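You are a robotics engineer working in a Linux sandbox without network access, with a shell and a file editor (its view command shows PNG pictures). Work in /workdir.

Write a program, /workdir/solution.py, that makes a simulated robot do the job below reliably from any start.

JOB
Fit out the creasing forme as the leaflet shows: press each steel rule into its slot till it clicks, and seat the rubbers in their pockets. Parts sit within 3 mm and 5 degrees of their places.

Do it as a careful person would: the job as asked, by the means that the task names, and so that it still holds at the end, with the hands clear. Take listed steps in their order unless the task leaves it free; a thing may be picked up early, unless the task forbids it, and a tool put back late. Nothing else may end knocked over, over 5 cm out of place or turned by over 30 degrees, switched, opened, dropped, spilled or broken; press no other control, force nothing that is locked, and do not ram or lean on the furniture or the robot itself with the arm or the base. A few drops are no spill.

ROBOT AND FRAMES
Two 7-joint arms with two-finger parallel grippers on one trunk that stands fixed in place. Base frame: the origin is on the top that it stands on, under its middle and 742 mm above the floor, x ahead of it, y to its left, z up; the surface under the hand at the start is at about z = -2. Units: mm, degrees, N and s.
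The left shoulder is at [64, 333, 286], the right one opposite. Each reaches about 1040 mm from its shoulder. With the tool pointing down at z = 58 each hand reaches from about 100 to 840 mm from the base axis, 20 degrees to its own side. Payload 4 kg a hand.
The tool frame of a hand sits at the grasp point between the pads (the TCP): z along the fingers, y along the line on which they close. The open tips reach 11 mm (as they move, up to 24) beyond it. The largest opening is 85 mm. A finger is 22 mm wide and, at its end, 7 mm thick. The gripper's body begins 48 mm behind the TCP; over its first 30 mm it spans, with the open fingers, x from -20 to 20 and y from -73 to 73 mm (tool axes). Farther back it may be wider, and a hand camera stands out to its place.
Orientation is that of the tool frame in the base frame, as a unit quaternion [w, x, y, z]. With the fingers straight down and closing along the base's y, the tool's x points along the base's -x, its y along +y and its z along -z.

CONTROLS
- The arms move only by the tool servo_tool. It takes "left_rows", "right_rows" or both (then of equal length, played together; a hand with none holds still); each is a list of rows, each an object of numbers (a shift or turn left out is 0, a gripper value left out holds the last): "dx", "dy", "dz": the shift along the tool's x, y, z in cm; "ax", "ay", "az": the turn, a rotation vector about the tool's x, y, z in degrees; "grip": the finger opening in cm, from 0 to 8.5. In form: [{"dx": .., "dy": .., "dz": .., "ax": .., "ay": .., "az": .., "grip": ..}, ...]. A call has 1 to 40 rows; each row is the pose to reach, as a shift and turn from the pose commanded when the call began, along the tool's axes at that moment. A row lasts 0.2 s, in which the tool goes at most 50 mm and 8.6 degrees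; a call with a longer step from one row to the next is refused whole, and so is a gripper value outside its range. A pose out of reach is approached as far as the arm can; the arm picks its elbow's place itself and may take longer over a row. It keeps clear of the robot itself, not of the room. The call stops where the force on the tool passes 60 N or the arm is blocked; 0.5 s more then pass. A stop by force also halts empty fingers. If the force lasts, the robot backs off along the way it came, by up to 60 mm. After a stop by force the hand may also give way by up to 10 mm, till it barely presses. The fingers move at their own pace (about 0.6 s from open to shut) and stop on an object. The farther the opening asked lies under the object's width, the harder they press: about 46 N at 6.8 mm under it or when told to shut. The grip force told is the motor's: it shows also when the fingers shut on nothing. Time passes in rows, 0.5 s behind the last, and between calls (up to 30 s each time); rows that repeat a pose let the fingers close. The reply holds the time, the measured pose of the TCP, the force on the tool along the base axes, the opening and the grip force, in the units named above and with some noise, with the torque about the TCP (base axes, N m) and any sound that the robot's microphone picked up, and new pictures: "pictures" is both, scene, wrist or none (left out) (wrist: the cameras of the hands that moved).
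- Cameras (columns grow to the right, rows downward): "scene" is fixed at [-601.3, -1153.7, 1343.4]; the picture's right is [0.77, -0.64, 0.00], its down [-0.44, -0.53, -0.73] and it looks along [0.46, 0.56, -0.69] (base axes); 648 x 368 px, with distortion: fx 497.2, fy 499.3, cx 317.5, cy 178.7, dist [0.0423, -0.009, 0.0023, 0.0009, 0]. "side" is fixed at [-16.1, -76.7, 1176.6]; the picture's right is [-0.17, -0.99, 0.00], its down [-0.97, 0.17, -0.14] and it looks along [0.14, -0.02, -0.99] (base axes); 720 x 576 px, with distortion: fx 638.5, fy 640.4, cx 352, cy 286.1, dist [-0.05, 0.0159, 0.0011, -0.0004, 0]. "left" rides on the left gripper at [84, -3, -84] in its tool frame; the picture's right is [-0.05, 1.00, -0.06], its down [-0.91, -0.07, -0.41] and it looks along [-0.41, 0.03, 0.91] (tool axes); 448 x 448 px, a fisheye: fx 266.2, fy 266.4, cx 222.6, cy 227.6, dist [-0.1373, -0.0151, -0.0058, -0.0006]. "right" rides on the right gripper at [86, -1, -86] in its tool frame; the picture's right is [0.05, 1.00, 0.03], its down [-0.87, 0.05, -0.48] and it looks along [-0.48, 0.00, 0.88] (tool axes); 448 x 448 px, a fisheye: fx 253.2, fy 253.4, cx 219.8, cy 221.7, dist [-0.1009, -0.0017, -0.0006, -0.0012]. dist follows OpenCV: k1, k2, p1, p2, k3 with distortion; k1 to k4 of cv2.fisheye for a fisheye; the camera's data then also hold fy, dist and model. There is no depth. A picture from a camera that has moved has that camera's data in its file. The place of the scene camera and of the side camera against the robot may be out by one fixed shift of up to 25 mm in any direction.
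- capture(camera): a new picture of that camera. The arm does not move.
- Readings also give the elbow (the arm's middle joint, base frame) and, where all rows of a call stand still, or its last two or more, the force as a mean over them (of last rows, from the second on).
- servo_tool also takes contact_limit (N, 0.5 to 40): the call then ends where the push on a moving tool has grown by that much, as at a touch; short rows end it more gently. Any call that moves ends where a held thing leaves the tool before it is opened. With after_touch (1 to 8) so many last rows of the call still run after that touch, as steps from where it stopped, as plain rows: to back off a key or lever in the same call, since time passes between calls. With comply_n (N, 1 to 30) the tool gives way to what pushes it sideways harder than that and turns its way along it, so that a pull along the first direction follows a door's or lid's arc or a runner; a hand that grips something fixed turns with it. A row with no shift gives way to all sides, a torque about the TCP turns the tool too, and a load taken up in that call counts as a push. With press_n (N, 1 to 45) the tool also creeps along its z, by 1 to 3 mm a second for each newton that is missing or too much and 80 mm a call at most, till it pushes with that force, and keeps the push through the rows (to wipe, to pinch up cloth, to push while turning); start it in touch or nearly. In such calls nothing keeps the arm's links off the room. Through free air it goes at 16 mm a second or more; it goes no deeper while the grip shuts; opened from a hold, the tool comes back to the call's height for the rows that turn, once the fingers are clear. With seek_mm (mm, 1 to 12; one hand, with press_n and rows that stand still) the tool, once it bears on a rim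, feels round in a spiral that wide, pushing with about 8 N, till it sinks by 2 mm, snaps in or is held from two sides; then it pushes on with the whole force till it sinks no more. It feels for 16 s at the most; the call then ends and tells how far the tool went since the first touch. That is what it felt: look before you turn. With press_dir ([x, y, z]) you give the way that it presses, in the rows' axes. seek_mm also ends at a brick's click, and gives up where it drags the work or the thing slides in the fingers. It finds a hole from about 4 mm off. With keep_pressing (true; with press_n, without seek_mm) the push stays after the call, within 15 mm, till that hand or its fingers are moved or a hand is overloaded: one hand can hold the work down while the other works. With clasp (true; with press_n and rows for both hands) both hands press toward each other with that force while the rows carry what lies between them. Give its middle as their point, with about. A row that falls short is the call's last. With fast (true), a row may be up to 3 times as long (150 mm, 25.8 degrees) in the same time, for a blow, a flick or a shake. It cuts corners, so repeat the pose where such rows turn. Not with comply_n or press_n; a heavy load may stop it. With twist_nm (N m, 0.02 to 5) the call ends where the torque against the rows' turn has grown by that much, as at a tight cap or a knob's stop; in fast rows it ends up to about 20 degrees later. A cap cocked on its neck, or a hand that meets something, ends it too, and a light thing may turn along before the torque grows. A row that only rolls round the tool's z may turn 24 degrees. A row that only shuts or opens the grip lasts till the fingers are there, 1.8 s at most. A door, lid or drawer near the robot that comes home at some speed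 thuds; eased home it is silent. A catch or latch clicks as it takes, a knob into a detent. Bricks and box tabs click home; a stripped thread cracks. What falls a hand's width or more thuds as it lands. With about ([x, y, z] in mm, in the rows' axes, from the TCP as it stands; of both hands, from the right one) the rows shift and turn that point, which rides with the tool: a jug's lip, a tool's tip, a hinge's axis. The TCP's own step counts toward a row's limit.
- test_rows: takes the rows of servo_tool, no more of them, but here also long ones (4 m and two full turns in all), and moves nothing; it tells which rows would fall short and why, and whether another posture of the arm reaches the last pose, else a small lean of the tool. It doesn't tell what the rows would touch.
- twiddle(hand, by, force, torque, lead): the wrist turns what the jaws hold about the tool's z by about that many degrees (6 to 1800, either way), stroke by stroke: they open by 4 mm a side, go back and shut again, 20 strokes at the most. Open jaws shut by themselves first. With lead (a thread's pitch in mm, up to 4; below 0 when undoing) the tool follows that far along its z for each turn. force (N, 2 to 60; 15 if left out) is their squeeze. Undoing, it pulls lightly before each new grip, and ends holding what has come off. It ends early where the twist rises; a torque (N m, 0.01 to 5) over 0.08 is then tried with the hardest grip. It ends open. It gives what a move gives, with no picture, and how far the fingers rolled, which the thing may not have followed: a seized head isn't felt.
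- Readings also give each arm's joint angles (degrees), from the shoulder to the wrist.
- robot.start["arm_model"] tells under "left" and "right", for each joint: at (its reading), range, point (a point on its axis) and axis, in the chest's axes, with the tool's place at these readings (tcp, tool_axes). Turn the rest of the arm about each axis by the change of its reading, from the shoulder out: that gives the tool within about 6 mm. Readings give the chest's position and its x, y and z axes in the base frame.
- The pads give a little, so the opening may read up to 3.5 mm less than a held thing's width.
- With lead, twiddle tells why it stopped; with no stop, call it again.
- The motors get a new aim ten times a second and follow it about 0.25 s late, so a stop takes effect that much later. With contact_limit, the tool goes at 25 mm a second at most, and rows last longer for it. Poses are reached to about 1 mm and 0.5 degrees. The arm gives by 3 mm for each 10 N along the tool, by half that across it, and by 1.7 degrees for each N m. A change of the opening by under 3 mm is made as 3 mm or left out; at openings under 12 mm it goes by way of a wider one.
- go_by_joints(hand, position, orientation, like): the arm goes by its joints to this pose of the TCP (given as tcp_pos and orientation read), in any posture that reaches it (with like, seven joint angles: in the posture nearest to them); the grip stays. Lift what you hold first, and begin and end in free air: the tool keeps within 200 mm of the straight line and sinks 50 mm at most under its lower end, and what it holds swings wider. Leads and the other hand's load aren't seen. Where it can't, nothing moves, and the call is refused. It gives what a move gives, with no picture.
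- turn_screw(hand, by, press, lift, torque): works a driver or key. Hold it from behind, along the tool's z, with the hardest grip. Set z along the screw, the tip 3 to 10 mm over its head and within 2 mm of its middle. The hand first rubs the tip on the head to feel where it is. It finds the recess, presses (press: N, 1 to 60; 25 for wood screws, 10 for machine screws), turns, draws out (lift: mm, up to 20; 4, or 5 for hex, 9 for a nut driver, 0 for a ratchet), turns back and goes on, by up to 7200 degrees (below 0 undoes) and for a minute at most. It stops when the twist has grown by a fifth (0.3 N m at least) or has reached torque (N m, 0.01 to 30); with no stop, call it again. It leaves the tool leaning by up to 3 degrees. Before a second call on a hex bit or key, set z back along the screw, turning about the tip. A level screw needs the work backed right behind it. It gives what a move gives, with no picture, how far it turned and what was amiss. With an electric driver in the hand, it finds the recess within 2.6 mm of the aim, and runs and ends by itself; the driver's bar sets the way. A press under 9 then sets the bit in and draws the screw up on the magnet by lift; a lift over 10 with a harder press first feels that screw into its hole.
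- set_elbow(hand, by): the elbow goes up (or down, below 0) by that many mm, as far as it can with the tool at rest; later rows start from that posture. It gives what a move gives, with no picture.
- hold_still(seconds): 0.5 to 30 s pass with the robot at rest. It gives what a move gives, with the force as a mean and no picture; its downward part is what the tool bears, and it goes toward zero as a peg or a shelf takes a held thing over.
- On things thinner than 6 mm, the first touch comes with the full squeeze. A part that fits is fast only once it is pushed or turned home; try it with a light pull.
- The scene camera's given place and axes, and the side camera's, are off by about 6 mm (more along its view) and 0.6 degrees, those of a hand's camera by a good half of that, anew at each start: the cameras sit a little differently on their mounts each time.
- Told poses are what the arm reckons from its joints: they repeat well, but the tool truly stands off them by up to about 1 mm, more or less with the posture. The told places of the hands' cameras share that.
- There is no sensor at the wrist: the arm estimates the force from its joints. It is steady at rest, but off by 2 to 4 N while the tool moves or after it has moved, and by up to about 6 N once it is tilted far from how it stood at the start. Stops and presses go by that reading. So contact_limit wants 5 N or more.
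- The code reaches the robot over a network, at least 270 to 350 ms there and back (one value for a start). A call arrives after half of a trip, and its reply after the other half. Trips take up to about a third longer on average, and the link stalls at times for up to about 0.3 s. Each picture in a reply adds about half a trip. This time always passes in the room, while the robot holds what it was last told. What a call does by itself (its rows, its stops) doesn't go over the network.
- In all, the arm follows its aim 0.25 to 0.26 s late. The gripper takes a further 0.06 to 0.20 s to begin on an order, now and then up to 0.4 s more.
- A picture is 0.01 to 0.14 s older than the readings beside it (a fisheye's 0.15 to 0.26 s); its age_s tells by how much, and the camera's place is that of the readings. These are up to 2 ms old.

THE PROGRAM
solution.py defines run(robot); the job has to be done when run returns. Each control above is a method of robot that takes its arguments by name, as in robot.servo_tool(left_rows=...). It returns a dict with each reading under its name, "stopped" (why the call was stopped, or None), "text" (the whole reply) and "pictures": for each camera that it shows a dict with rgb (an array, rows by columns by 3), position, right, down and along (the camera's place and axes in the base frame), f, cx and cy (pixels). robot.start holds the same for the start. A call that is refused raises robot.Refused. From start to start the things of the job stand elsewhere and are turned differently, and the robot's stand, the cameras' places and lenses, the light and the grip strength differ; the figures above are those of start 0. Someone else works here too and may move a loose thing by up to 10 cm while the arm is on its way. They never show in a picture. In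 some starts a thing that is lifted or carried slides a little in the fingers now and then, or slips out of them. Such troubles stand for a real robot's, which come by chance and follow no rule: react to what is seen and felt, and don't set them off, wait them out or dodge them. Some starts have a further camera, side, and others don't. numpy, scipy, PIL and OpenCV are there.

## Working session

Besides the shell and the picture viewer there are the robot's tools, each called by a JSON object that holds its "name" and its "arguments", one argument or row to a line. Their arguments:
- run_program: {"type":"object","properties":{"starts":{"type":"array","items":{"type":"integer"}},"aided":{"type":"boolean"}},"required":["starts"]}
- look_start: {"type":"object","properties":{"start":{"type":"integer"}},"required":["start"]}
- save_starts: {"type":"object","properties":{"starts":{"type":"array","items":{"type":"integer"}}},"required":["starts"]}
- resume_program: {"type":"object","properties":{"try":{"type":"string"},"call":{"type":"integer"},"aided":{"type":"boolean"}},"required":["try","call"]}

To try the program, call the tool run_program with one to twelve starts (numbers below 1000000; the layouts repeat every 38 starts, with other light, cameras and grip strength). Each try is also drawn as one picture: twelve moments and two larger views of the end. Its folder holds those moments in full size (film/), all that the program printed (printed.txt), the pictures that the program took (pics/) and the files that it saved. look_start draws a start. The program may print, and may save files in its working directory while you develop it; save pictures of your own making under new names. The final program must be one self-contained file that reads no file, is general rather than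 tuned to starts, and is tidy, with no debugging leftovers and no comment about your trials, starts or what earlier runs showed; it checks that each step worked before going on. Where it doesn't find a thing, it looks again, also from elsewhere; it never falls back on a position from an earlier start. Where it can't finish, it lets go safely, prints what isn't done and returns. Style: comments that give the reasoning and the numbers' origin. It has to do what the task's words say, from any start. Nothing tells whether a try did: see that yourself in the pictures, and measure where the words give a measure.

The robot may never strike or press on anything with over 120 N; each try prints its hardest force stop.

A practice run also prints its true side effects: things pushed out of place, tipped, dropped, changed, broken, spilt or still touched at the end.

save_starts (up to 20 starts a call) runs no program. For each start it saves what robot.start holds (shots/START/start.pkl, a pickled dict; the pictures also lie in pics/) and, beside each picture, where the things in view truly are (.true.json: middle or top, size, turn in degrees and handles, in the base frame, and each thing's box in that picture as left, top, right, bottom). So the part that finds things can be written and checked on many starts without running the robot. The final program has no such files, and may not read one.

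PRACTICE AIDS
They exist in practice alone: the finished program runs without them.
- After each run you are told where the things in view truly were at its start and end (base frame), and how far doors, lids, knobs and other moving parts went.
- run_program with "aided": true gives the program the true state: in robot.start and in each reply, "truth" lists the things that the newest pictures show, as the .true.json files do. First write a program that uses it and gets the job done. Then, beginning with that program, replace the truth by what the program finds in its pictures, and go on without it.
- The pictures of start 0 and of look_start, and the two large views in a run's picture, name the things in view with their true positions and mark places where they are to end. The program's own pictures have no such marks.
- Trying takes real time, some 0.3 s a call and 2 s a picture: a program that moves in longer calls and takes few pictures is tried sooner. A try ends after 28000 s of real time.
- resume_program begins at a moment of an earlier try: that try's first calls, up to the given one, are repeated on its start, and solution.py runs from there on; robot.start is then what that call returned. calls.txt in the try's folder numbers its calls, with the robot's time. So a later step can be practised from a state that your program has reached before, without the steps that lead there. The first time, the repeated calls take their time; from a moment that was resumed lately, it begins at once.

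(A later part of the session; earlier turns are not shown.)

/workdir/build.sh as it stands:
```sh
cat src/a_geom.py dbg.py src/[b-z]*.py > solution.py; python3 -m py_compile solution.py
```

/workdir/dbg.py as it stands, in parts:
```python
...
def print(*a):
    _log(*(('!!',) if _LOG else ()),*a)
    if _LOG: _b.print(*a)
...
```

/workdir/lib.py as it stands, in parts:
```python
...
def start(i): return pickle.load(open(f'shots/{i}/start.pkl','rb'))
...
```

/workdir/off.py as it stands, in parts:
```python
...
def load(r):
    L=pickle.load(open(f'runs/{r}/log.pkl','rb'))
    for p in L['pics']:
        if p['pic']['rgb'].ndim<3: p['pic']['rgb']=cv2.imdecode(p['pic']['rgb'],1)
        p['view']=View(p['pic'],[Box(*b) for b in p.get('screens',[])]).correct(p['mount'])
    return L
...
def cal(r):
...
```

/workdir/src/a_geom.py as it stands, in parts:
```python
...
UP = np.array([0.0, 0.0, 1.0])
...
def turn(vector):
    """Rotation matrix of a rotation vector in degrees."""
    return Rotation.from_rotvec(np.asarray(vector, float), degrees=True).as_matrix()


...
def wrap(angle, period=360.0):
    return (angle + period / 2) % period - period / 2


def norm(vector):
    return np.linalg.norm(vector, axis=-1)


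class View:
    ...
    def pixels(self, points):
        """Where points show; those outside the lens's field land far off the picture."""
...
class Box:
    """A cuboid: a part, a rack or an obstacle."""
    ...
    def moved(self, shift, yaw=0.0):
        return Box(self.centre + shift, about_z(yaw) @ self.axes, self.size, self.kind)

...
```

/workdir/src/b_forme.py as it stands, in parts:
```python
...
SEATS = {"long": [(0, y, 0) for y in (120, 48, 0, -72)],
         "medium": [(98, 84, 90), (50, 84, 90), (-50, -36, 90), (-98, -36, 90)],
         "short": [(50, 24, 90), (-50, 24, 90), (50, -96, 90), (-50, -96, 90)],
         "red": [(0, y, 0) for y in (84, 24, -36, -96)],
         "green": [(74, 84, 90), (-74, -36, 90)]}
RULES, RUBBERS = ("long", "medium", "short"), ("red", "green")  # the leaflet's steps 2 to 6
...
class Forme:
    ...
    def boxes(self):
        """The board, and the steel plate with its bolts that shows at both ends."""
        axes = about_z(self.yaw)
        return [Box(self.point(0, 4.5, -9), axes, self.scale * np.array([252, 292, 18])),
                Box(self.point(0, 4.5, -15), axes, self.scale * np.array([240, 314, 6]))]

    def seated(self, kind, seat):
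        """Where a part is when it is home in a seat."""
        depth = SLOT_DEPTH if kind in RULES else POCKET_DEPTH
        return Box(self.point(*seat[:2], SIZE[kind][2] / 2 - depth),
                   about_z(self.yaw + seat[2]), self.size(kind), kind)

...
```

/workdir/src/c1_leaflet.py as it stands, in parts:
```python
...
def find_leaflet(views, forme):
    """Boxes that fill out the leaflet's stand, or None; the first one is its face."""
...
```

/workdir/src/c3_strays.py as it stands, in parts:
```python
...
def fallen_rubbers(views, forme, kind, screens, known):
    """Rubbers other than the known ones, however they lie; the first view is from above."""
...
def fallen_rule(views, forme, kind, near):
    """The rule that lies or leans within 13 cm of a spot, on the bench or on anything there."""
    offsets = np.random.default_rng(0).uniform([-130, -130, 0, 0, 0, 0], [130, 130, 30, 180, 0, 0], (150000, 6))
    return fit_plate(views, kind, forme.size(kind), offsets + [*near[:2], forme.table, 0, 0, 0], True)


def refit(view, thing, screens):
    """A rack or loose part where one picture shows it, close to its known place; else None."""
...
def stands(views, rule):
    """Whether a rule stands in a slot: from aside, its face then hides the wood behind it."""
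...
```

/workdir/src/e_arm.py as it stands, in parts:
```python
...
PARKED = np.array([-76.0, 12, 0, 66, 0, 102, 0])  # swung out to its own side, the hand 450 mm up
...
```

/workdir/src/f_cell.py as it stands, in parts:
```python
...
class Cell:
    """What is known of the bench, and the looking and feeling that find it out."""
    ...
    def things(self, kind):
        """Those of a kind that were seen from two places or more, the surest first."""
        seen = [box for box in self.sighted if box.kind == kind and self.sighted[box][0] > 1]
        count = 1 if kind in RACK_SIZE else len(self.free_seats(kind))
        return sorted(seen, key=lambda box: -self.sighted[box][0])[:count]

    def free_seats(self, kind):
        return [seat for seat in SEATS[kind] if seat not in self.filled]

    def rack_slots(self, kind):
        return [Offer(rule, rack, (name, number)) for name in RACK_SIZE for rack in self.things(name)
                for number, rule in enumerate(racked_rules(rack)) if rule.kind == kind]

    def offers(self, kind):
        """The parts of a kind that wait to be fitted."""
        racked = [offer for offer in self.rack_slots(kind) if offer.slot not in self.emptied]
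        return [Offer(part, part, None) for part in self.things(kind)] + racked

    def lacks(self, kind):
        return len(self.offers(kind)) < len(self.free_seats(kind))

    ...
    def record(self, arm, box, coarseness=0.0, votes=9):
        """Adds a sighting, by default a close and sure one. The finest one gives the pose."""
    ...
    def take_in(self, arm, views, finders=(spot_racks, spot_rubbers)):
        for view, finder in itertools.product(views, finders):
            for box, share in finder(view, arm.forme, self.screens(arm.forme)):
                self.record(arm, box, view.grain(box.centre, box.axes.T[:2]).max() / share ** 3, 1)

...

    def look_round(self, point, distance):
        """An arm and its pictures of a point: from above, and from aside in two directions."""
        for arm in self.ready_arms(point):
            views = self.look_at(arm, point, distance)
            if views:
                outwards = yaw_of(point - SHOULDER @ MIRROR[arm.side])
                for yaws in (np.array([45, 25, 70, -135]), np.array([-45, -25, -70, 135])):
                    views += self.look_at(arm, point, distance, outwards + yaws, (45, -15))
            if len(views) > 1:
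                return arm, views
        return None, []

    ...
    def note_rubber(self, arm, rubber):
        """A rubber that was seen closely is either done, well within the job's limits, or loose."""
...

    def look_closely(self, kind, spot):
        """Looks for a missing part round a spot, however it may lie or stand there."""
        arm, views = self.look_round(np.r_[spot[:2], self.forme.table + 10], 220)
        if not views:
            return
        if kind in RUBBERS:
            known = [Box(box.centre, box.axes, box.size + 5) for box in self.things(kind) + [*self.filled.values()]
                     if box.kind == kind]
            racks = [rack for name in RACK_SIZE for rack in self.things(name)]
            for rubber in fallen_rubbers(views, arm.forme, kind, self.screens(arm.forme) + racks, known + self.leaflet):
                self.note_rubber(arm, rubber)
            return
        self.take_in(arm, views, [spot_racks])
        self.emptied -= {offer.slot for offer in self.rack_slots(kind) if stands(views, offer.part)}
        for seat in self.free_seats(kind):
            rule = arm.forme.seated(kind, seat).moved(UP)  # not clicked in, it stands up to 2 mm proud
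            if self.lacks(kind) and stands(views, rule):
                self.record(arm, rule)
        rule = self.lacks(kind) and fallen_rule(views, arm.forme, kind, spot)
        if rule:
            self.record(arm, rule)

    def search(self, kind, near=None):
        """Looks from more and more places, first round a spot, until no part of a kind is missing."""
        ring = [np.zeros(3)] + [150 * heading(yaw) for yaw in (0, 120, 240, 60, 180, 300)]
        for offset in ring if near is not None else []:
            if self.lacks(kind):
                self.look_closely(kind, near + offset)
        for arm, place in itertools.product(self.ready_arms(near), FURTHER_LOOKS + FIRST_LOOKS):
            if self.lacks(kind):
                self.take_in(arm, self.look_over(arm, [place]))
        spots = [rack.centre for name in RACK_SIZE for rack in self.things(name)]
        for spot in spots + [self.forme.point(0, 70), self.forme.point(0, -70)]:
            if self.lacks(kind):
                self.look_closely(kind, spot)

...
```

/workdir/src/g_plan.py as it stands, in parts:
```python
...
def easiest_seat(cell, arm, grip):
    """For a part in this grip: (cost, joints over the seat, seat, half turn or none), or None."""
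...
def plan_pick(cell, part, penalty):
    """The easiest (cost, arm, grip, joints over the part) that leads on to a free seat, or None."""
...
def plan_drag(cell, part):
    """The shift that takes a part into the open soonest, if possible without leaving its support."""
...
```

```bash
cd /workdir && cat > t_flat.py <<'E'
from off import *
import off
L=cal('013_start3');P=L['pics'];B=find_leaflet([p['view'] for p in P],P[0]['f'])
for ks,kind,near in [((6,7,8),'long',(482,257)),((12,13,14),'long',(400,-17))]:
    r=fallen_rule([P[k]['view'] for k in ks],P[ks[0]]['f'],kind,np.array(near,float));print(r.centre,r.axes[:,2], P[ks[0]]['view'].pixels(np.array([r.centre,r.centre-10*r.axes[:,2]]))*.9)
    print(refit(P[ks[1]]['view'],r.moved([2,-2,0],3),[]).centre)
for ks,kind in [((6,7,8),'red'),((15,16,17),'green'),((12,13,14),'green')]:
    t=time.time();f=P[ks[0]]['f']
    for r in fallen_rubbers([P[k]['view'] for k in ks],f,kind,B+f.boxes(),B):
        T=min([t for p in P for t in p['truth'] if 'rubber' in t['name']],key=lambda t:norm(t['centre']-r.centre))
        print(kind,r.centre,r.axes[2],r.centre-T['centre'],'%.1f'%wrap(r.yaw-T['yaw'],90),'%.1fs'%(time.time()-t))
E
python3 t_flat.py
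cat > t_plan.py <<'E'
from off import *
import off
off.debug=off.debug_reply=lambda *a:None
Ls=pickle.load(open('layouts.pkl','rb'))
class R: pass
side=sys.argv[1]=='side'
for i in map(int,sys.argv[2:]) if sys.argv[2:] else Ls:
    l=Ls[i];r=R();r.start=start(i);c=Cell(r);c.forme=Forme(l['forme']);c.leaflet=[Box(*b) for b in l['leaflet']]
    for b in l['things']:
        b=Box(*b)
        if side and b.kind in RUBBERS: b=Box(b.centre-2*c.forme.scale*UP,b.axes@turn([90,0,0]),b.size,b.kind)
        c.sighted[b]=3,1
    for a in c.arms.values(): a.forme=c.forme
    for s,a in c.arms.items(): a.joints=PARKED;a.parked=True
    t0=time.time();o=[]
    for kind in RULES+RUBBERS:
        if side and kind in RULES:
            for s in SEATS[kind]: c.filled[s]=c.forme.seated(kind,s)
            c.emptied|={o.slot for o in c.rack_slots(kind)}
        while c.free_seats(kind):
            P=[(plan_pick(c,p,lambda *a:0),p,t,s) for p,t,s in c.offers(kind)]
            G=[p for p in P if p[0]]
            if not G: o.append('FAIL %s %s'%(kind,[(p[1].centre[:2].round(),plan_drag(c,p[1])[:2].round()) for p in P]));break
            (cost,arm,g,j),p,t,s=max(G,key=lambda p:p[0][0])
            seat=easiest_seat(c,arm,g)[2]
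            if s is None: del c.sighted[t]
            else: c.emptied.add(s)
            c.filled[seat]=c.forme.seated(kind,seat)
            for a in c.arms.values(): a.parked=a is not arm
            o.append(arm.side[0].upper()+('%s%.0f(%s%d)'%(kind[0],cost,'E'*(g.yaw%180>0),g.pitch) if cost>4.5 else ''))
        o.append('|')
    print(i,'%.0fs'%(time.time()-t0),''.join(o))
E
python3 t_plan.py up 0 2 4 10 18 & python3 t_plan.py side 1 3 5 6 7 8; wait
```

```text
# leaflet [179.06   2.28  -1.5    0.99] 10.541067
# plate [482.24 257.58  -4.46  14.64  -0.84   0.23] 0.5413721
[482.26 257.59  -5.46] [-0.25  0.97  0.  ] [[212.99 163.59]
 [221.69 169.76]]
# plate [482.44 257.65  -4.46  14.83  -0.     0.  ] 0.65148705
[482.44 257.65  -5.46]
# plate [401.92 -17.19  13.3  107.75  -0.79   0.37] 0.71207446
[401.91 -17.18  12.3 ] [-0.95 -0.3   0.  ] [[221.01 227.86]
 [215.48 235.97]]
# plate [401.73 -17.36  13.3  107.33  -0.     0.  ] 0.7856107
[401.73 -17.36  12.3 ]
# fallen rubber [292.8  454.49   1.47] [ 0.01 -0.11  0.99] 0.7266009852216748
# fallen rubber [400.79 385.5    1.98] [-0.04 -0.03  1.  ] 0.8229166666666666
# fallen rubber [608.97 330.33   2.91] [-0.02 -0.06  1.  ] 0.9504950495049505
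red [292.8  454.49   1.47] [ 0. -0.  1.] [0.8  2.49 0.47] -1.8 1.7s
red [400.79 385.5    1.98] [-0. -0.  1.] [0.79 1.5  0.98] 1.0 1.7s
red [608.97 330.33   2.91] [-0. -0.  1.] [1.97 0.33 1.91] -0.9 1.7s
# fallen rubber [ 475.42 -177.64    1.37] [-0.03  0.03  1.  ] 0.8571428571428571
green [ 475.42 -177.64    1.37] [-0.  0.  1.] [0.42 1.36 0.37] 0.6 0.6s
# fallen rubber [ 146.98 -199.2     1.17] [ 0.09  0.99 -0.08] 0.6824512534818942
# fallen rubber [ 477.03 -179.82    0.9 ] [-0.04  0.93  0.37] 0.8695652173913043
green [ 146.98 -199.2     1.17] [ 0.  1. -0.] [-4.02 -1.2   0.17] -7.9 1.0s
green [ 477.03 -179.82    0.9 ] [-0.04  0.93  0.37] [ 2.03 -0.82 -0.1 ] -1.5 1.0s
1 11s |||Rr11(E70)Rr11(E60)Rr11(E60)FAIL red [(array([629., 252.]), array([-13.,  15.]))]|Lg12(E-20)Lg12(E-20)|
0 13s RRRR|Rm6(45)LLL|Rs6(45)LLL|RRRR|RR|
3 10s |||Rr10(E60)Lr10(E60)Lr9(E60)Lr9(E-20)|Lg11(E-30)Lg10(E-30)|
2 14s Rl9(10)Rl6(0)RR|LLLL|LLLL|Rr6(E45)LLL|RR|
5 10s |||Rr11(E70)Rr11(E-20)Lr11(E-20)FAIL red [(array([629., 201.]), array([-19.,   7.]))]|Lg15(E60)Rg16(E-30)|
4 13s LLLL|LLLL|LLLL|Lr9(E0)RLL|RL|
6 11s |||Rr12(E70)Rr11(E-20)Rr10(E-20)Rr12(E-20)|Rg13(E-20)Rg12(E-20)|
7 11s |||Lr10(E60)Rr10(E70)Rr9(E-20)FAIL red [(array([467.,  36.]), array([ 8., 18.]))]|Lg11(E-20)Lg10(E-20)|
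10 14s RRRR|Lm6(45)RRR|LLLL|LRLFAIL red [(array([475., -45.]), array([ -54., -107.]))]|LL|
8 10s |||Rr10(E70)Lr10(E-20)Lr10(E-20)FAIL red [(array([72., 79.]), array([18., -9.]))]|Lg11(E-20)FAIL green [(array([  57., -166.]), array([19.,  4.]))]|
18 12s RRRR|RRRR|LLRR|RLLL|LL|
```

```bash
cd /workdir && cat > ed.py <<'E'
def sub(f,a,b):
    f='src/'+f if not f.startswith('dbg') else f
    s=open(f).read();assert s.count(a)==1,(f,a,s.count(a));open(f,'w').write(s.replace(a,b))
def between(f,a,b,new):
    f='src/'+f;s=open(f).read();i=s.index(a);j=s.index(b,i+1) if b else len(s);open(f,'w').write(s[:i]+new+s[j:])
E
python3 - <<'E'
from ed import *
between('f_cell.py','    def look_closely','    def search','''    def look_for_rubber(self, kind, spot, may_follow=True):
        """How a rubber lies shows only in pictures centred on it, so one further off is followed."""
        arm, views = self.look_round(spot, 200)
        if not views:
            return
        known = [Box(box.centre, box.axes, box.size + 5)
                 for box in [*self.things(kind), *self.filled.values()] if box.kind == kind]
        screens = self.screens(arm.forme) + self.racks()
        for rubber in fallen_rubbers(views, arm.forme, kind, screens, known + self.leaflet):
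            if not self.lacks(kind):
                return
            if may_follow and norm((rubber.centre - spot)[:2]) > 40:
                self.look_for_rubber(kind, rubber.centre, False)
            else:
                self.note_rubber(arm, rubber)

    def look_for_rule(self, kind, spot):
        """A rule may have dropped back into its rack or into the forme; else it lies somewhere."""
        arm, views = self.look_round(spot, 220)
        if not views:
            return
        self.take_in(arm, views, [spot_racks])
        self.emptied -= {offer.slot for offer in self.rack_slots(kind) if stands(views, offer.part)}
        for seat in self.free_seats(kind):
            rule = arm.forme.seated(kind, seat).moved(UP)  # not clicked in, it stands up to 2 mm proud
            if self.lacks(kind) and stands(views, rule):
                self.record(arm, rule)
        rule = self.lacks(kind) and fallen_rule(views, arm.forme, kind, spot)
        if rule:
            self.record(arm, rule)

''')
s=open('src/f_cell.py').read().replace('self.look_closely(','look_closely(').replace('''        ring = [np.zeros(3)]''','''        look_closely = self.look_for_rule if kind in RULES else self.look_for_rubber
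        ring = [np.zeros(3)]''').replace('''    def look_round(self, point, distance):
        """An arm and its pictures of a point: from above, and from aside in two directions."""
''','''    def look_round(self, spot, distance):
        """An arm and its pictures of a spot: from above, and from aside in two directions."""
        point = np.r_[spot[:2], self.forme.table + 15]
''');open('src/f_cell.py','w').write(s)
E
sh build.sh
```

```text
(no output)
```

{"name": "run_program", "arguments": {
  "starts": [2,4,5,7,10,18],
  "aided": true
}}

```text
start 2: the program crashed; ended at 814 s after 340 calls; force stops 0; side effects: none; picture: runs/018_start2/film.png
truly, at the start (base frame, mm): ejection rubber middle [42.0, -183.0, 7.0], turned -18.0 degrees; ejection rubber middle [169.0, -57.0, 7.0], turned 84.0 degrees; ejection rubber middle [338.0, 207.0, 7.0], turned 103.0 degrees; ejection rubber middle [940.0, -147.0, 7.0], turned -20.0 degrees; ejection rubber middle [347.0, 61.0, 7.0], turned 65.0 degrees; ejection rubber middle [696.0, -120.0, 7.0], turned -80.0 degrees; long creasing rule middle [751.0, -224.0, 17.0], turned -160.0 degrees; long creasing rule middle [781.0, -213.0, 17.0], turned -160.0 degrees; long creasing rule middle [812.0, -202.0, 17.0], turned -160.0 degrees; long creasing rule middle [842.0, -191.0, 17.0], turned -160.0 degrees; medium creasing rule middle [160.0, -201.0, 17.0], turned 128.0 degrees; medium creasing rule middle [187.0, -180.0, 17.0], turned 128.0 degrees; medium creasing rule middle [214.0, -158.0, 17.0], turned 128.0 degrees; medium creasing rule middle [241.0, -137.0, 17.0], turned 128.0 degrees; short creasing rule middle [211.0, -265.0, 17.0], turned 128.0 degrees; short creasing rule middle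 [238.0, -244.0, 17.0], turned 128.0 degrees
truly, at the end (base frame, mm): ejection rubber middle [42.0, -183.0, 7.0], turned -18.0 degrees; ejection rubber middle [255.0, -17.0, 7.0], turned 84.0 degrees; ejection rubber middle [547.0, -57.0, 21.0], turned -6.0 degrees; ejection rubber middle [604.0, -63.0, 21.0], turned -6.0 degrees; ejection rubber middle [347.0, 61.0, 7.0], turned 65.0 degrees; ejection rubber middle [682.0, -78.0, 7.0], turned -83.0 degrees; long creasing rule middle [398.0, -42.0, 17.0], turned 174.0 degrees; long creasing rule middle [466.0, -49.0, 17.0], turned 174.0 degrees; long creasing rule middle [512.0, -54.0, 17.0], turned 174.0 degrees; long creasing rule middle [580.0, -61.0, 17.0], turned 174.0 degrees; medium creasing rule middle [541.0, -105.0, 17.0], turned 174.0 degrees; medium creasing rule middle [536.0, -151.0, 17.0], turned 174.0 degrees; medium creasing rule middle [442.0, 47.0, 17.0], turned 174.0 degrees; medium creasing rule middle [437.0, 2.0, 17.0], turned 174.0 degrees; short creasing rule middle [494.0, -4.0, 17.0], turned 174.0 degrees; short creasing rule middle [598.0, -111.0, 17.0], turned 174.0 degrees
Setback with a long rule: a part isn't where it was
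Setback with a red rubber: the fingers missed a part
Traceback (most recent call last):
  File "solution.py", line 1655, in do_step
    self.fit_one(kind)
    ~~~~~~~~~~~~^^^^^^
  File "solution.py", line 1627, in fit_one
    self.take(offer, arm, grip, joints)
    ~~~~~~~~~^^^^^^^^^^^^^^^^^^^^^^^^^^
  File "solution.py", line 1489, in take
    raise Trouble("the fingers missed a part")
<run_path>.Trouble: the fingers missed a part

During handling of the above exception, another exception occurred:

Traceback (most recent call last):
  File "solution.py", line 1680, in run
    job.fit_all()
    ~~~~~~~~~~~^^
  File "solution.py", line 1671, in fit_all
    self.do_step(kinds[0])
    ~~~~~~~~~~~~^^^^^^^^^^
  File "solution.py", line 1660, in do_step
    cell.search(kind, near)
    ~~~~~~~~~~~^^^^^^^^^^^^
  File "solution.py", line 1260, in search
    look_closely(kind, near + offset)
    ~~~~~~~~~~~~^^^^^^^^^^^^^^^^^^^^^
  File "solution.py", line 1230, in look_for_rubber
    screens = self.screens(arm.forme) + self.racks()
                                        ^^^^^^^^^^
AttributeError: 'Cell' object has no attribute 'racks'. Did you mean: 'lacks'?

start 4: the program crashed; ended at 1037 s after 426 calls; force stops 0; side effects: none; picture: runs/018_start4/film.png
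truly, at the start (base frame, mm): ejection rubber middle [574.0, 433.0, 7.0], turned 124.0 degrees; ejection rubber middle [168.0, 226.0, 7.0], turned -85.0 degrees; ejection rubber middle [503.0, 157.0, 7.0], turned 157.0 degrees; ejection rubber middle [542.0, 365.0, 7.0], turned 47.0 degrees; ejection rubber middle [192.0, 125.0, 7.0], turned 8.0 degrees; ejection rubber middle [158.0, -232.0, 7.0], turned -91.0 degrees; long creasing rule middle [370.0, 425.0, 18.0], turned 71.0 degrees; long creasing rule middle [359.0, 391.0, 18.0], turned 71.0 degrees; long creasing rule middle [347.0, 358.0, 18.0], turned 71.0 degrees; long creasing rule middle [336.0, 325.0, 18.0], turned 71.0 degrees; medium creasing rule middle [307.0, -126.0, 18.0], turned 86.0 degrees; medium creasing rule middle [344.0, -128.0, 18.0], turned 86.0 degrees; medium creasing rule middle [381.0, -131.0, 18.0], turned 86.0 degrees; medium creasing rule middle [418.0, -133.0, 18.0], turned 86.0 degrees; short creasing rule middle [301.0, -214.0, 18.0], turned 86.0 degrees; short creasing rule middle [338.0, -217.0, 18.0], turned 86.0 degrees
truly, at the end (base frame, mm): ejection rubber middle [350.0, 50.0, 23.0], turned 86.0 degrees; ejection rubber middle [355.0, 112.0, 23.0], turned -94.0 degrees; ejection rubber middle [360.0, 173.0, 22.0], turned -94.0 degrees; ejection rubber middle [346.0, -12.0, 22.0], turned -94.0 degrees; ejection rubber middle [192.0, 125.0, 7.0], turned 8.0 degrees; ejection rubber middle [158.0, -232.0, 7.0], turned -91.0 degrees; long creasing rule middle [347.0, 13.0, 17.0], turned -94.0 degrees; long creasing rule middle [353.0, 87.0, 17.0], turned 86.0 degrees; long creasing rule middle [357.0, 136.0, 17.0], turned 86.0 degrees; long creasing rule middle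 [362.0, 211.0, 17.0], turned 86.0 degrees; medium creasing rule middle [411.0, 170.0, 17.0], turned 86.0 degrees; medium creasing rule middle [249.0, 58.0, 17.0], turned 86.0 degrees; medium creasing rule middle [299.0, 54.0, 17.0], turned 86.0 degrees; medium creasing rule middle [460.0, 166.0, 17.0], turned 86.0 degrees; short creasing rule middle [294.0, -8.0, 17.0], turned 86.0 degrees; short creasing rule middle [303.0, 116.0, 17.0], turned 85.0 degrees
Setback with a short rule: the arm was stopped on its way
Setback with a short rule: a part slipped as it was lifted
Traceback (most recent call last):
  File "solution.py", line 1680, in run
    job.fit_all()
    ~~~~~~~~~~~^^
  File "solution.py", line 1673, in fit_all
    self.cell.inspect_rubbers()
    ~~~~~~~~~~~~~~~~~~~~~~~~~^^
  File "solution.py", line 1280, in inspect_rubbers
    self.search(part.kind, home.centre)
    ~~~~~~~~~~~^^^^^^^^^^^^^^^^^^^^^^^^
  File "solution.py", line 1260, in search
    look_closely(kind, near + offset)
    ~~~~~~~~~~~~^^^^^^^^^^^^^^^^^^^^^
  File "solution.py", line 1230, in look_for_rubber
    screens = self.screens(arm.forme) + self.racks()
                                        ^^^^^^^^^^
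AttributeError: 'Cell' object has no attribute 'racks'. Did you mean: 'lacks'?

start 5: the program ran to its end; ended at 1111 s after 447 calls; force stops 1, the hardest at 62 N; side effects: none; picture: runs/018_start5/film.png
truly, at the start (base frame, mm): ejection rubber middle [190.0, 313.0, 1.0], turned -24.0 degrees; ejection rubber middle [629.0, 201.0, 1.0], turned 9.0 degrees; ejection rubber middle [431.0, 216.0, 1.0], turned 29.0 degrees; ejection rubber middle [243.0, 445.0, 1.0], turned -127.0 degrees; ejection rubber middle [182.0, -97.0, 1.0], turned 33.0 degrees; ejection rubber middle [539.0, -351.0, 1.0], turned -144.0 degrees; long creasing rule middle [300.0, 310.0, 11.0], turned 84.0 degrees; long creasing rule middle [297.0, 278.0, 11.0], turned 84.0 degrees; long creasing rule middle [293.0, 246.0, 11.0], turned 84.0 degrees; long creasing rule middle [289.0, 213.0, 11.0], turned 84.0 degrees; medium creasing rule middle [253.0, -301.0, 11.0], turned 80.0 degrees; medium creasing rule middle [287.0, -306.0, 11.0], turned 80.0 degrees; medium creasing rule middle [320.0, -312.0, 11.0], turned 80.0 degrees; medium creasing rule middle [354.0, -318.0, 11.0], turned 80.0 degrees; short creasing rule middle [239.0, -381.0, 11.0], turned 80.0 degrees; short creasing rule middle [273.0, -387.0, 11.0], turned 80.0 degrees
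truly, at the end (base frame, mm): ejection rubber middle [190.0, 313.0, 1.0], turned -24.0 degrees; ejection rubber middle [629.0, 201.0, 1.0], turned 9.0 degrees; ejection rubber middle [433.0, 223.0, 1.0], turned 41.0 degrees; ejection rubber middle [243.0, 445.0, 1.0], turned -127.0 degrees; ejection rubber middle [182.0, -97.0, 1.0], turned 33.0 degrees; ejection rubber middle [539.0, -351.0, 1.0], turned -144.0 degrees; long creasing rule middle [351.0, 103.0, 10.0], turned 89.0 degrees; long creasing rule middle [350.0, 34.0, 10.0], turned 89.0 degrees; long creasing rule middle [370.0, 1.0, 11.0], turned 88.0 degrees; long creasing rule middle [350.0, -11.0, 11.0], turned 89.0 degrees; medium creasing rule middle [253.0, -301.0, 11.0], turned 80.0 degrees; medium creasing rule middle [287.0, -306.0, 11.0], turned 80.0 degrees; medium creasing rule middle [320.0, -312.0, 11.0], turned 80.0 degrees; medium creasing rule middle [354.0, -318.0, 11.0], turned 80.0 degrees; short creasing rule middle [239.0, -381.0, 11.0], turned 80.0 degrees; short creasing rule middle [273.0, -387.0, 11.0], turned 80.0 degrees
Setback with a long rule: a rule doesn't click, so it is taken to be upside down
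Setback with a long rule: a part slipped as it was lifted
Setback with a long rule: a part slipped as it was lifted
Setback with a long rule: it found no way there; nothing moved
Setback with a long rule: a part slipped as it was lifted
Setback with a long rule: the arm was stopped on its way
Setback with a long rule: it found no way there; nothing moved
Stopped: too many setbacks with a long rule.
Not done: 1 x long rule, 4 x medium rule, 4 x short rule, 4 x red rubber, 2 x green rubber

start 7: the program ran to its end; ended at 1201 s after 491 calls; force stops 0; side effects: none; picture: runs/018_start7/film.png
truly, at the start (base frame, mm): ejection rubber middle [467.0, 36.0, 1.0], turned 7.0 degrees; ejection rubber middle [65.0, 159.0, 1.0], turned -162.0 degrees; ejection rubber middle [358.0, -322.0, 1.0], turned 52.0 degrees; ejection rubber middle [243.0, -543.0, 1.0], turned 118.0 degrees; ejection rubber middle [333.0, 364.0, 1.0], turned 62.0 degrees; ejection rubber middle [427.0, 109.0, 1.0], turned -20.0 degrees; long creasing rule middle [294.0, 234.0, 12.0], turned 108.0 degrees; long creasing rule middle [305.0, 201.0, 12.0], turned 108.0 degrees; long creasing rule middle [316.0, 167.0, 12.0], turned 108.0 degrees; long creasing rule middle [327.0, 134.0, 12.0], turned 108.0 degrees; medium creasing rule middle [150.0, -331.0, 12.0], turned 80.0 degrees; medium creasing rule middle [186.0, -337.0, 12.0], turned 80.0 degrees; medium creasing rule middle [223.0, -344.0, 12.0], turned 80.0 degrees; medium creasing rule middle [259.0, -350.0, 12.0], turned 80.0 degrees; short creasing rule middle [134.0, -418.0, 12.0], turned 80.0 degrees; short creasing rule middle [171.0, -425.0, 12.0], turned 80.0 degrees
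truly, at the end (base frame, mm): ejection rubber middle [317.0, -1.0, 17.0], turned 85.0 degrees; ejection rubber middle [311.0, -62.0, 17.0], turned 85.0 degrees; ejection rubber middle [300.0, -186.0, 17.0], turned 85.0 degrees; ejection rubber middle [306.0, -123.0, 17.0], turned 85.0 degrees; ejection rubber middle [393.0, -8.0, 17.0], turned -95.0 degrees; ejection rubber middle [229.0, -117.0, 17.0], turned 85.0 degrees; long creasing rule middle [320.0, 36.0, 12.0], turned 85.0 degrees; long creasing rule middle [313.0, -38.0, 12.0], turned 85.0 degrees; long creasing rule middle [309.0, -87.0, 12.0], turned 85.0 degrees; long creasing rule middle [302.0, -161.0, 12.0], turned 85.0 degrees; medium creasing rule middle [368.0, -5.0, 12.0], turned -95.0 degrees; medium creasing rule middle [417.0, -10.0, 12.0], turned 85.0 degrees; medium creasing rule middle [254.0, -119.0, 12.0], turned 85.0 degrees; medium creasing rule middle [205.0, -115.0, 12.0], turned 84.0 degrees; short creasing rule middle [362.0, -67.0, 12.0], turned 85.0 degrees; short creasing rule middle [351.0, -190.0, 12.0], turned 85.0 degrees
Setback with a short rule: it found no way there; nothing moved
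Setback with a short rule: a part isn't where it was
All rules are clicked in and all rubbers seated.

start 10: the program ran to its end; ended at 1428 s after 561 calls; force stops 0; side effects: none; picture: runs/018_start10/film.png
truly, at the start (base frame, mm): ejection rubber middle [480.0, 303.0, 8.0], turned 81.0 degrees; ejection rubber middle [340.0, 261.0, 8.0], turned -116.0 degrees; ejection rubber middle [475.0, -45.0, 8.0], turned -177.0 degrees; ejection rubber middle [197.0, 174.0, 8.0], turned 174.0 degrees; ejection rubber middle [184.0, -110.0, 8.0], turned 114.0 degrees; ejection rubber middle [455.0, 376.0, 8.0], turned -152.0 degrees; long creasing rule middle [343.0, -292.0, 19.0], turned -82.0 degrees; long creasing rule middle [338.0, -257.0, 19.0], turned -82.0 degrees; long creasing rule middle [333.0, -222.0, 19.0], turned -82.0 degrees; long creasing rule middle [327.0, -186.0, 19.0], turned -82.0 degrees; medium creasing rule middle [281.0, 352.0, 19.0], turned -93.0 degrees; medium creasing rule middle [243.0, 354.0, 19.0], turned -93.0 degrees; medium creasing rule middle [206.0, 356.0, 19.0], turned -93.0 degrees; medium creasing rule middle [168.0, 358.0, 19.0], turned -93.0 degrees; short creasing rule middle [285.0, 442.0, 19.0], turned -93.0 degrees; short creasing rule middle [248.0, 444.0, 19.0], turned -93.0 degrees
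truly, at the end (base frame, mm): ejection rubber middle [480.0, 303.0, 8.0], turned 81.0 degrees; ejection rubber middle [340.0, 261.0, 8.0], turned -116.0 degrees; ejection rubber middle [475.0, -45.0, 8.0], turned -177.0 degrees; ejection rubber middle [197.0, 174.0, 8.0], turned 174.0 degrees; ejection rubber middle [184.0, -110.0, 8.0], turned 114.0 degrees; ejection rubber middle [455.0, 376.0, 8.0], turned -152.0 degrees; long creasing rule middle [333.0, -14.0, 19.0], turned -94.0 degrees; long creasing rule middle [338.0, 61.0, 19.0], turned -94.0 degrees; long creasing rule middle [341.0, 111.0, 19.0], turned -94.0 degrees; long creasing rule middle [346.0, 186.0, 19.0], turned -94.0 degrees; medium creasing rule middle [395.0, 145.0, 19.0], turned -94.0 degrees; medium creasing rule middle [233.0, 30.0, 19.0], turned -94.0 degrees; medium creasing rule middle [283.0, 27.0, 19.0], turned -94.0 degrees; medium creasing rule middle [445.0, 142.0, 19.0], turned -94.0 degrees; short creasing rule middle [285.0, 442.0, 19.0], turned -93.0 degrees; short creasing rule middle [383.0, -42.0, 19.0], turned 86.0 degrees
Setback with a medium rule: a part isn't where it was
Setback with a medium rule: a part slipped as it was lifted
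Setback with a short rule: it found no way there; nothing moved
Setback with a short rule: the fingers missed a part
Setback with a short rule: the fingers missed a part
Setback with a short rule: the fingers missed a part
Setback with a short rule: the fingers missed a part
Setback with a short rule: the fingers missed a part
Setback with a short rule: the fingers missed a part
Setback with a short rule: the fingers missed a part
Setback with a short rule: the fingers missed a part
Setback with a short rule: the fingers missed a part
Setback with a short rule: the fingers missed a part
Setback with a short rule: the fingers missed a part
Setback with a short rule: the fingers missed a part
Setback with a short rule: the fingers missed a part
Stopped: too many setbacks with a short rule.
Not done: 2 x short rule, 4 x red rubber, 2 x green rubber

start 18: the program crashed; ended at 612 s after 267 calls; force stops 0; side effects: none; picture: runs/018_start18/film.png
truly, at the start (base frame, mm): ejection rubber middle [359.0, 370.0, 2.0], turned 176.0 degrees; ejection rubber middle [409.0, 205.0, 2.0], turned -137.0 degrees; ejection rubber middle [402.0, 437.0, 2.0], turned 67.0 degrees; ejection rubber middle [509.0, 448.0, 2.0], turned 148.0 degrees; ejection rubber middle [94.0, -111.0, 2.0], turned -93.0 degrees; ejection rubber middle [205.0, -195.0, 2.0], turned -156.0 degrees; long creasing rule middle [273.0, 324.0, 13.0], turned 100.0 degrees; long creasing rule middle [279.0, 289.0, 13.0], turned 100.0 degrees; long creasing rule middle [286.0, 254.0, 13.0], turned 100.0 degrees; long creasing rule middle [292.0, 219.0, 13.0], turned 100.0 degrees; medium creasing rule middle [316.0, -253.0, 13.0], turned 78.0 degrees; medium creasing rule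 middle [352.0, -260.0, 13.0], turned 78.0 degrees; medium creasing rule middle [389.0, -268.0, 13.0], turned 78.0 degrees; medium creasing rule middle [425.0, -276.0, 13.0], turned 78.0 degrees; short creasing rule middle [297.0, -340.0, 13.0], turned 78.0 degrees; short creasing rule middle [334.0, -348.0, 13.0], turned 78.0 degrees
truly, at the end (base frame, mm): ejection rubber middle [400.0, 330.0, 2.0], turned -178.0 degrees; ejection rubber middle [409.0, 205.0, 2.0], turned -137.0 degrees; ejection rubber middle [402.0, 437.0, 2.0], turned 67.0 degrees; ejection rubber middle [509.0, 448.0, 2.0], turned 148.0 degrees; ejection rubber middle [94.0, -111.0, 2.0], turned -93.0 degrees; ejection rubber middle [205.0, -195.0, 2.0], turned -156.0 degrees; long creasing rule middle [354.0, 118.0, 13.0], turned 90.0 degrees; long creasing rule middle [353.0, 43.0, 13.0], turned 90.0 degrees; long creasing rule middle [353.0, -7.0, 13.0], turned 90.0 degrees; long creasing rule middle [353.0, -81.0, 13.0], turned 90.0 degrees; medium creasing rule middle [455.0, 80.0, 13.0], turned 90.0 degrees; medium creasing rule middle [301.0, -44.0, 13.0], turned 90.0 degrees; medium creasing rule middle [405.0, 81.0, 13.0], turned 90.0 degrees; medium creasing rule middle [251.0, -44.0, 13.0], turned 90.0 degrees; short creasing rule middle [301.0, 19.0, 13.0], turned -90.0 degrees; short creasing rule middle [405.0, -106.0, 13.0], turned 90.0 degrees
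Setback with a red rubber: a part isn't where it was
Traceback (most recent call last):
  File "solution.py", line 1655, in do_step
    self.fit_one(kind)
    ~~~~~~~~~~~~^^^^^^
  File "solution.py", line 1627, in fit_one
    self.take(offer, arm, grip, joints)
    ~~~~~~~~~^^^^^^^^^^^^^^^^^^^^^^^^^^
  File "solution.py", line 1474, in take
    raise Trouble("a part isn't where it was")
<run_path>.Trouble: a part isn't where it was

During handling of the above exception, another exception occurred:

Traceback (most recent call last):
  File "solution.py", line 1680, in run
    job.fit_all()
    ~~~~~~~~~~~^^
  File "solution.py", line 1671, in fit_all
    self.do_step(kinds[0])
    ~~~~~~~~~~~~^^^^^^^^^^
  File "solution.py", line 1660, in do_step
    cell.search(kind, near)
    ~~~~~~~~~~~^^^^^^^^^^^^
  File "solution.py", line 1260, in search
    look_closely(kind, near + offset)
    ~~~~~~~~~~~~^^^^^^^^^^^^^^^^^^^^^
  File "solution.py", line 1230, in look_for_rubber
    screens = self.screens(arm.forme) + self.racks()
                                        ^^^^^^^^^^
AttributeError: 'Cell' object has no attribute 'racks'. Did you mean: 'lacks'?
```

```bash
cd /workdir; cat > lg.py <<'E'
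import sys,re
# lg.py run from to [filter]
r=sys.argv[1];a,b=int(sys.argv[2]),int(sys.argv[3]);flt=sys.argv[4] if sys.argv[4:] else None;n=0
for l in open(f'runs/{r}/log.txt'):
    m=re.match(r'\s+(-?\d+) ',l)
    if m: n=int(m.group(1))
    if not a<=n<=b or l.startswith('# route 0 0 0') or l.startswith('# STATE'): continue
    if flt and not re.search(flt,l): continue
    l=re.sub(r'\s+',' ',l).replace('[ ','[').replace(' ]',']').replace('<fit_one','').replace('<do_step','').replace('<fit_all','')
    l=re.sub(r'stopped( in row \d+)? \(\w+ hand\):','STOP',l);l=re.sub(r'STOP the force on the tool changed.*','TOUCH',l)
    if m: l=re.sub(r'^ (\d+) [\d.]+ ',r'\1 ',l)
    elif flt: l='%d %s'%(n,l)
    print(l.strip()[:150])
E
python3 -c "import pyflakes" ; python3 -c "import pylint"; python3 lg.py 018_start5 40 999 '!!|PLAN|SEEN|SHORT|plate|DRAG|HAND|passes|60'| grep -v -E '^[0-9]+ [lr] |picture|route' | head -70
```

```text
44 # calibration [2.14 1.72 5.37 0.13 -0.07 0.05 -0. -0.02 -0. 0. -0.] 740 0.1424426563873608 [53, 95, 118, 120, 116, 119, 119]
44 # PLAN long right [300.96 309.67 11.] [0. 0. 1.] 0 0 0 [0. 0. 27.42] 13.897772789067378
47 # SEEN [-0.47 1.25 0.] 0.6014087820750236 1.0 -0.14609760197139052
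57 # SHORT long 10.698353740177929 2.0983537401779344 [-0.01 0.77 -2.1]
63 # PLAN long right [296.5 278.9 11.] [0. 0. 1.] 0 0 0 [0. 0. 27.42] 13.897772789067378
66 # SEEN [-0.23 0.33 0.] 0.10549983581858502 1.0 0.12017513568058574
76 # SHORT long 10.79852887172106 1.9985288717210565 [-1.07 0.37 -2.]
83 # PLAN long right [292.83 247.15 11.] [0. 0. 1.] 0 0 0 [0. 0. 27.42] 13.897772789067378
87 # SEEN [-0.09 -0.17 0.] -0.12181616142664442 1.0 -0.06262343901850302
96 # SHORT long 1.8964449192016772 1.8964449192016772 [0.04 0.15 -1.9]
111 !! Setback with a long rule: a rule doesn't click, so it is taken to be upside down
112 # PLAN long right [350.56 -9.55 9.71] [0. 0. -1.] 180 0 0 [0. -0. -27.42] 13.890751554826592
120 !! Setback with a long rule: a part slipped as it was lifted
132 # plate [360.27 -10.33 10.28 24.78 -0.99 4.81] 0.7253241
132 # DRAG [360.25 -10.24 9.02] [0. 1. -0.] [-18.15 -8.4 0.]
153 # plate [343.5 -17.05 10.77 25.5 -0.61 0.23] 0.7168518
153 # PLAN long right [343.5 -17.04 9.51] [0. 1. -0.] 270 0 0 [34.49 25.01 -0.] 32.02780573834362
157 # plate [342.98 -17.68 10.77 25.61 -0. 0.] 0.7206377
161 !! Setback with a long rule: a part slipped as it was lifted
173 # plate [343.47 -17.12 10.86 26.28 0.46 -1.36] 0.7546375
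173 # PLAN long left [343.48 -17.14 9.6] [-0. 1. 0.] 270 0 0 [-34.49 25.01 -0.] 32.02780573834362
179 # plate [342.65 -19.05 10.6 26.09 0. -0.] 0.79429424
184 # HAND-OVER 6.034646585206818 (180, 30, array([6.68, -0. , 28.19])) (array([18.77, 46.09, -13.86, 94.88, -29.68, 70.9 , 15.58]), array([-12.83, 49
199 !! Setback with a long rule: it found no way there; nothing moved
219 # plate [470.03 176.62 -4.47 156.59 1.02 -1.11] 0.44359574
219 # PLAN long left [470.05 176.63 -5.47] [-0. -1. -0.] 90 0 0 [-34.65 -25.01 0.] 32.10905299263496
224 # plate [469.81 176.41 -4.47 156.91 0. -0.] 0.54879963
228 !! Setback with a long rule: a part slipped as it was lifted
239 # plate [469.23 179.16 -4.12 160.27 -2.46 -15.55] 0.40684438
239 # PLAN long right [289.22 214.91 11.] [0. 0. 1.] 0 0 0 [0. 0. 27.42] 13.897772789067378
247 # SEEN [-0.08 -0.04 0.] 0.22615532027409113 1.0 0.19417398513306874
257 # SHORT long 10.496263338098423 1.996263338098423 [-0.44 0.56 -2.]
262 # DRAG [469.28 179.43 -5.08] [0.04 -0.96 -0.27] [-6.75 -18.83 0.]
284 # plate [463.61 161.59 -4.89 160.67 -0.21 -3.38] 0.5136326
284 # PLAN long left [463.62 161.65 -5.89] [0. -1. -0.] 90 0 0 [-34.65 -25.01 0.] 32.10905299263496
289 # plate [462.86 161.49 -4.89 159.72 -0. -0.] 0.5068913
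294 # HAND-OVER 6.100675300033447 (180, 30, array([6.69, -0. , 28.19])) (array([11.23, 34.22, -17.63, 118.86, -49.56, 43.1 , 133.02]), array([-13.02, 
296 !! Setback with a long rule: the arm was stopped on its way
309 # plate [192.35 -88.39 2.47 37.25 -6.09 -47.3] 0.22581653
320 # plate [494.57 -54.3 2.32 114.28 -8.61 9.23] 0.20058264
326 # plate [286.66 161.89 -7.12 -1.12 2.37 1.03] 0.2043265
331 # plate [145.77 -36.88 -5.84 41.44 1.6 0.84] 0.49616367
331 # PLAN long left [145.74 -36.89 -6.84] [-0. -1. 0.] 90 0 0 [34.65 -25.01 0.] 32.10905299263496
336 # plate [145.87 -37.98 -5.84 41.11 0. 0.] 0.5919554
341 # HAND-OVER 6.072247388674044 (0, 30, array([-6.69, 0. , 28.19])) (array([74.21, 38.68, -15.97, 113.26, 60.02, 66.68, 45.74]), array([-15.04, 62.5
354 !! Setback with a long rule: it found no way there; nothing moved
368 # plate [371.92 3.83 9.84 176.41 -0.48 6.72] 0.6353281
368 # DRAG [371.91 3.71 8.59] [0. -1. 0.] [-3.42 -54.89 0.]
387 # plate [371.3 3.02 9.91 -1.24 -0.16 -6.06] 0.6337682
387 # DRAG [371.3 2.92 8.66] [0. 1. 0.] [-1.2 -54.99 0.]
406 # plate [371.13 1.4 11.65 0.07 2.94 -7.76] 0.52534485
406 # DRAG [371.08 1.27 10.4] [-0.05 0.99 0.13] [-17.31 -10.02 0.]
425 # plate [370.71 2.47 11.85 179.35 -2.99 10.16] 0.51204854
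425 # DRAG [370.65 2.3 10.6] [0.05 -0.98 0.18] [-17.43 -9.8 0.]
444 # plate [370.53 1.71 11.91 179.76 -3.04 7.34] 0.54360425
444 !! Stopped: too many setbacks with a long rule.
445 !! Not done: 1 x long rule, 4 x medium rule, 4 x short rule, 4 x red rubber, 2 x green rubberTraceback (most recent call last):
  File "<string>", line 1, in <module>
    import pyflakes
ModuleNotFoundError: No module named 'pyflakes'
Traceback (most recent call last):
  File "<string>", line 1, in <module>
    import pylint
ModuleNotFoundError: No module named 'pylint'
```

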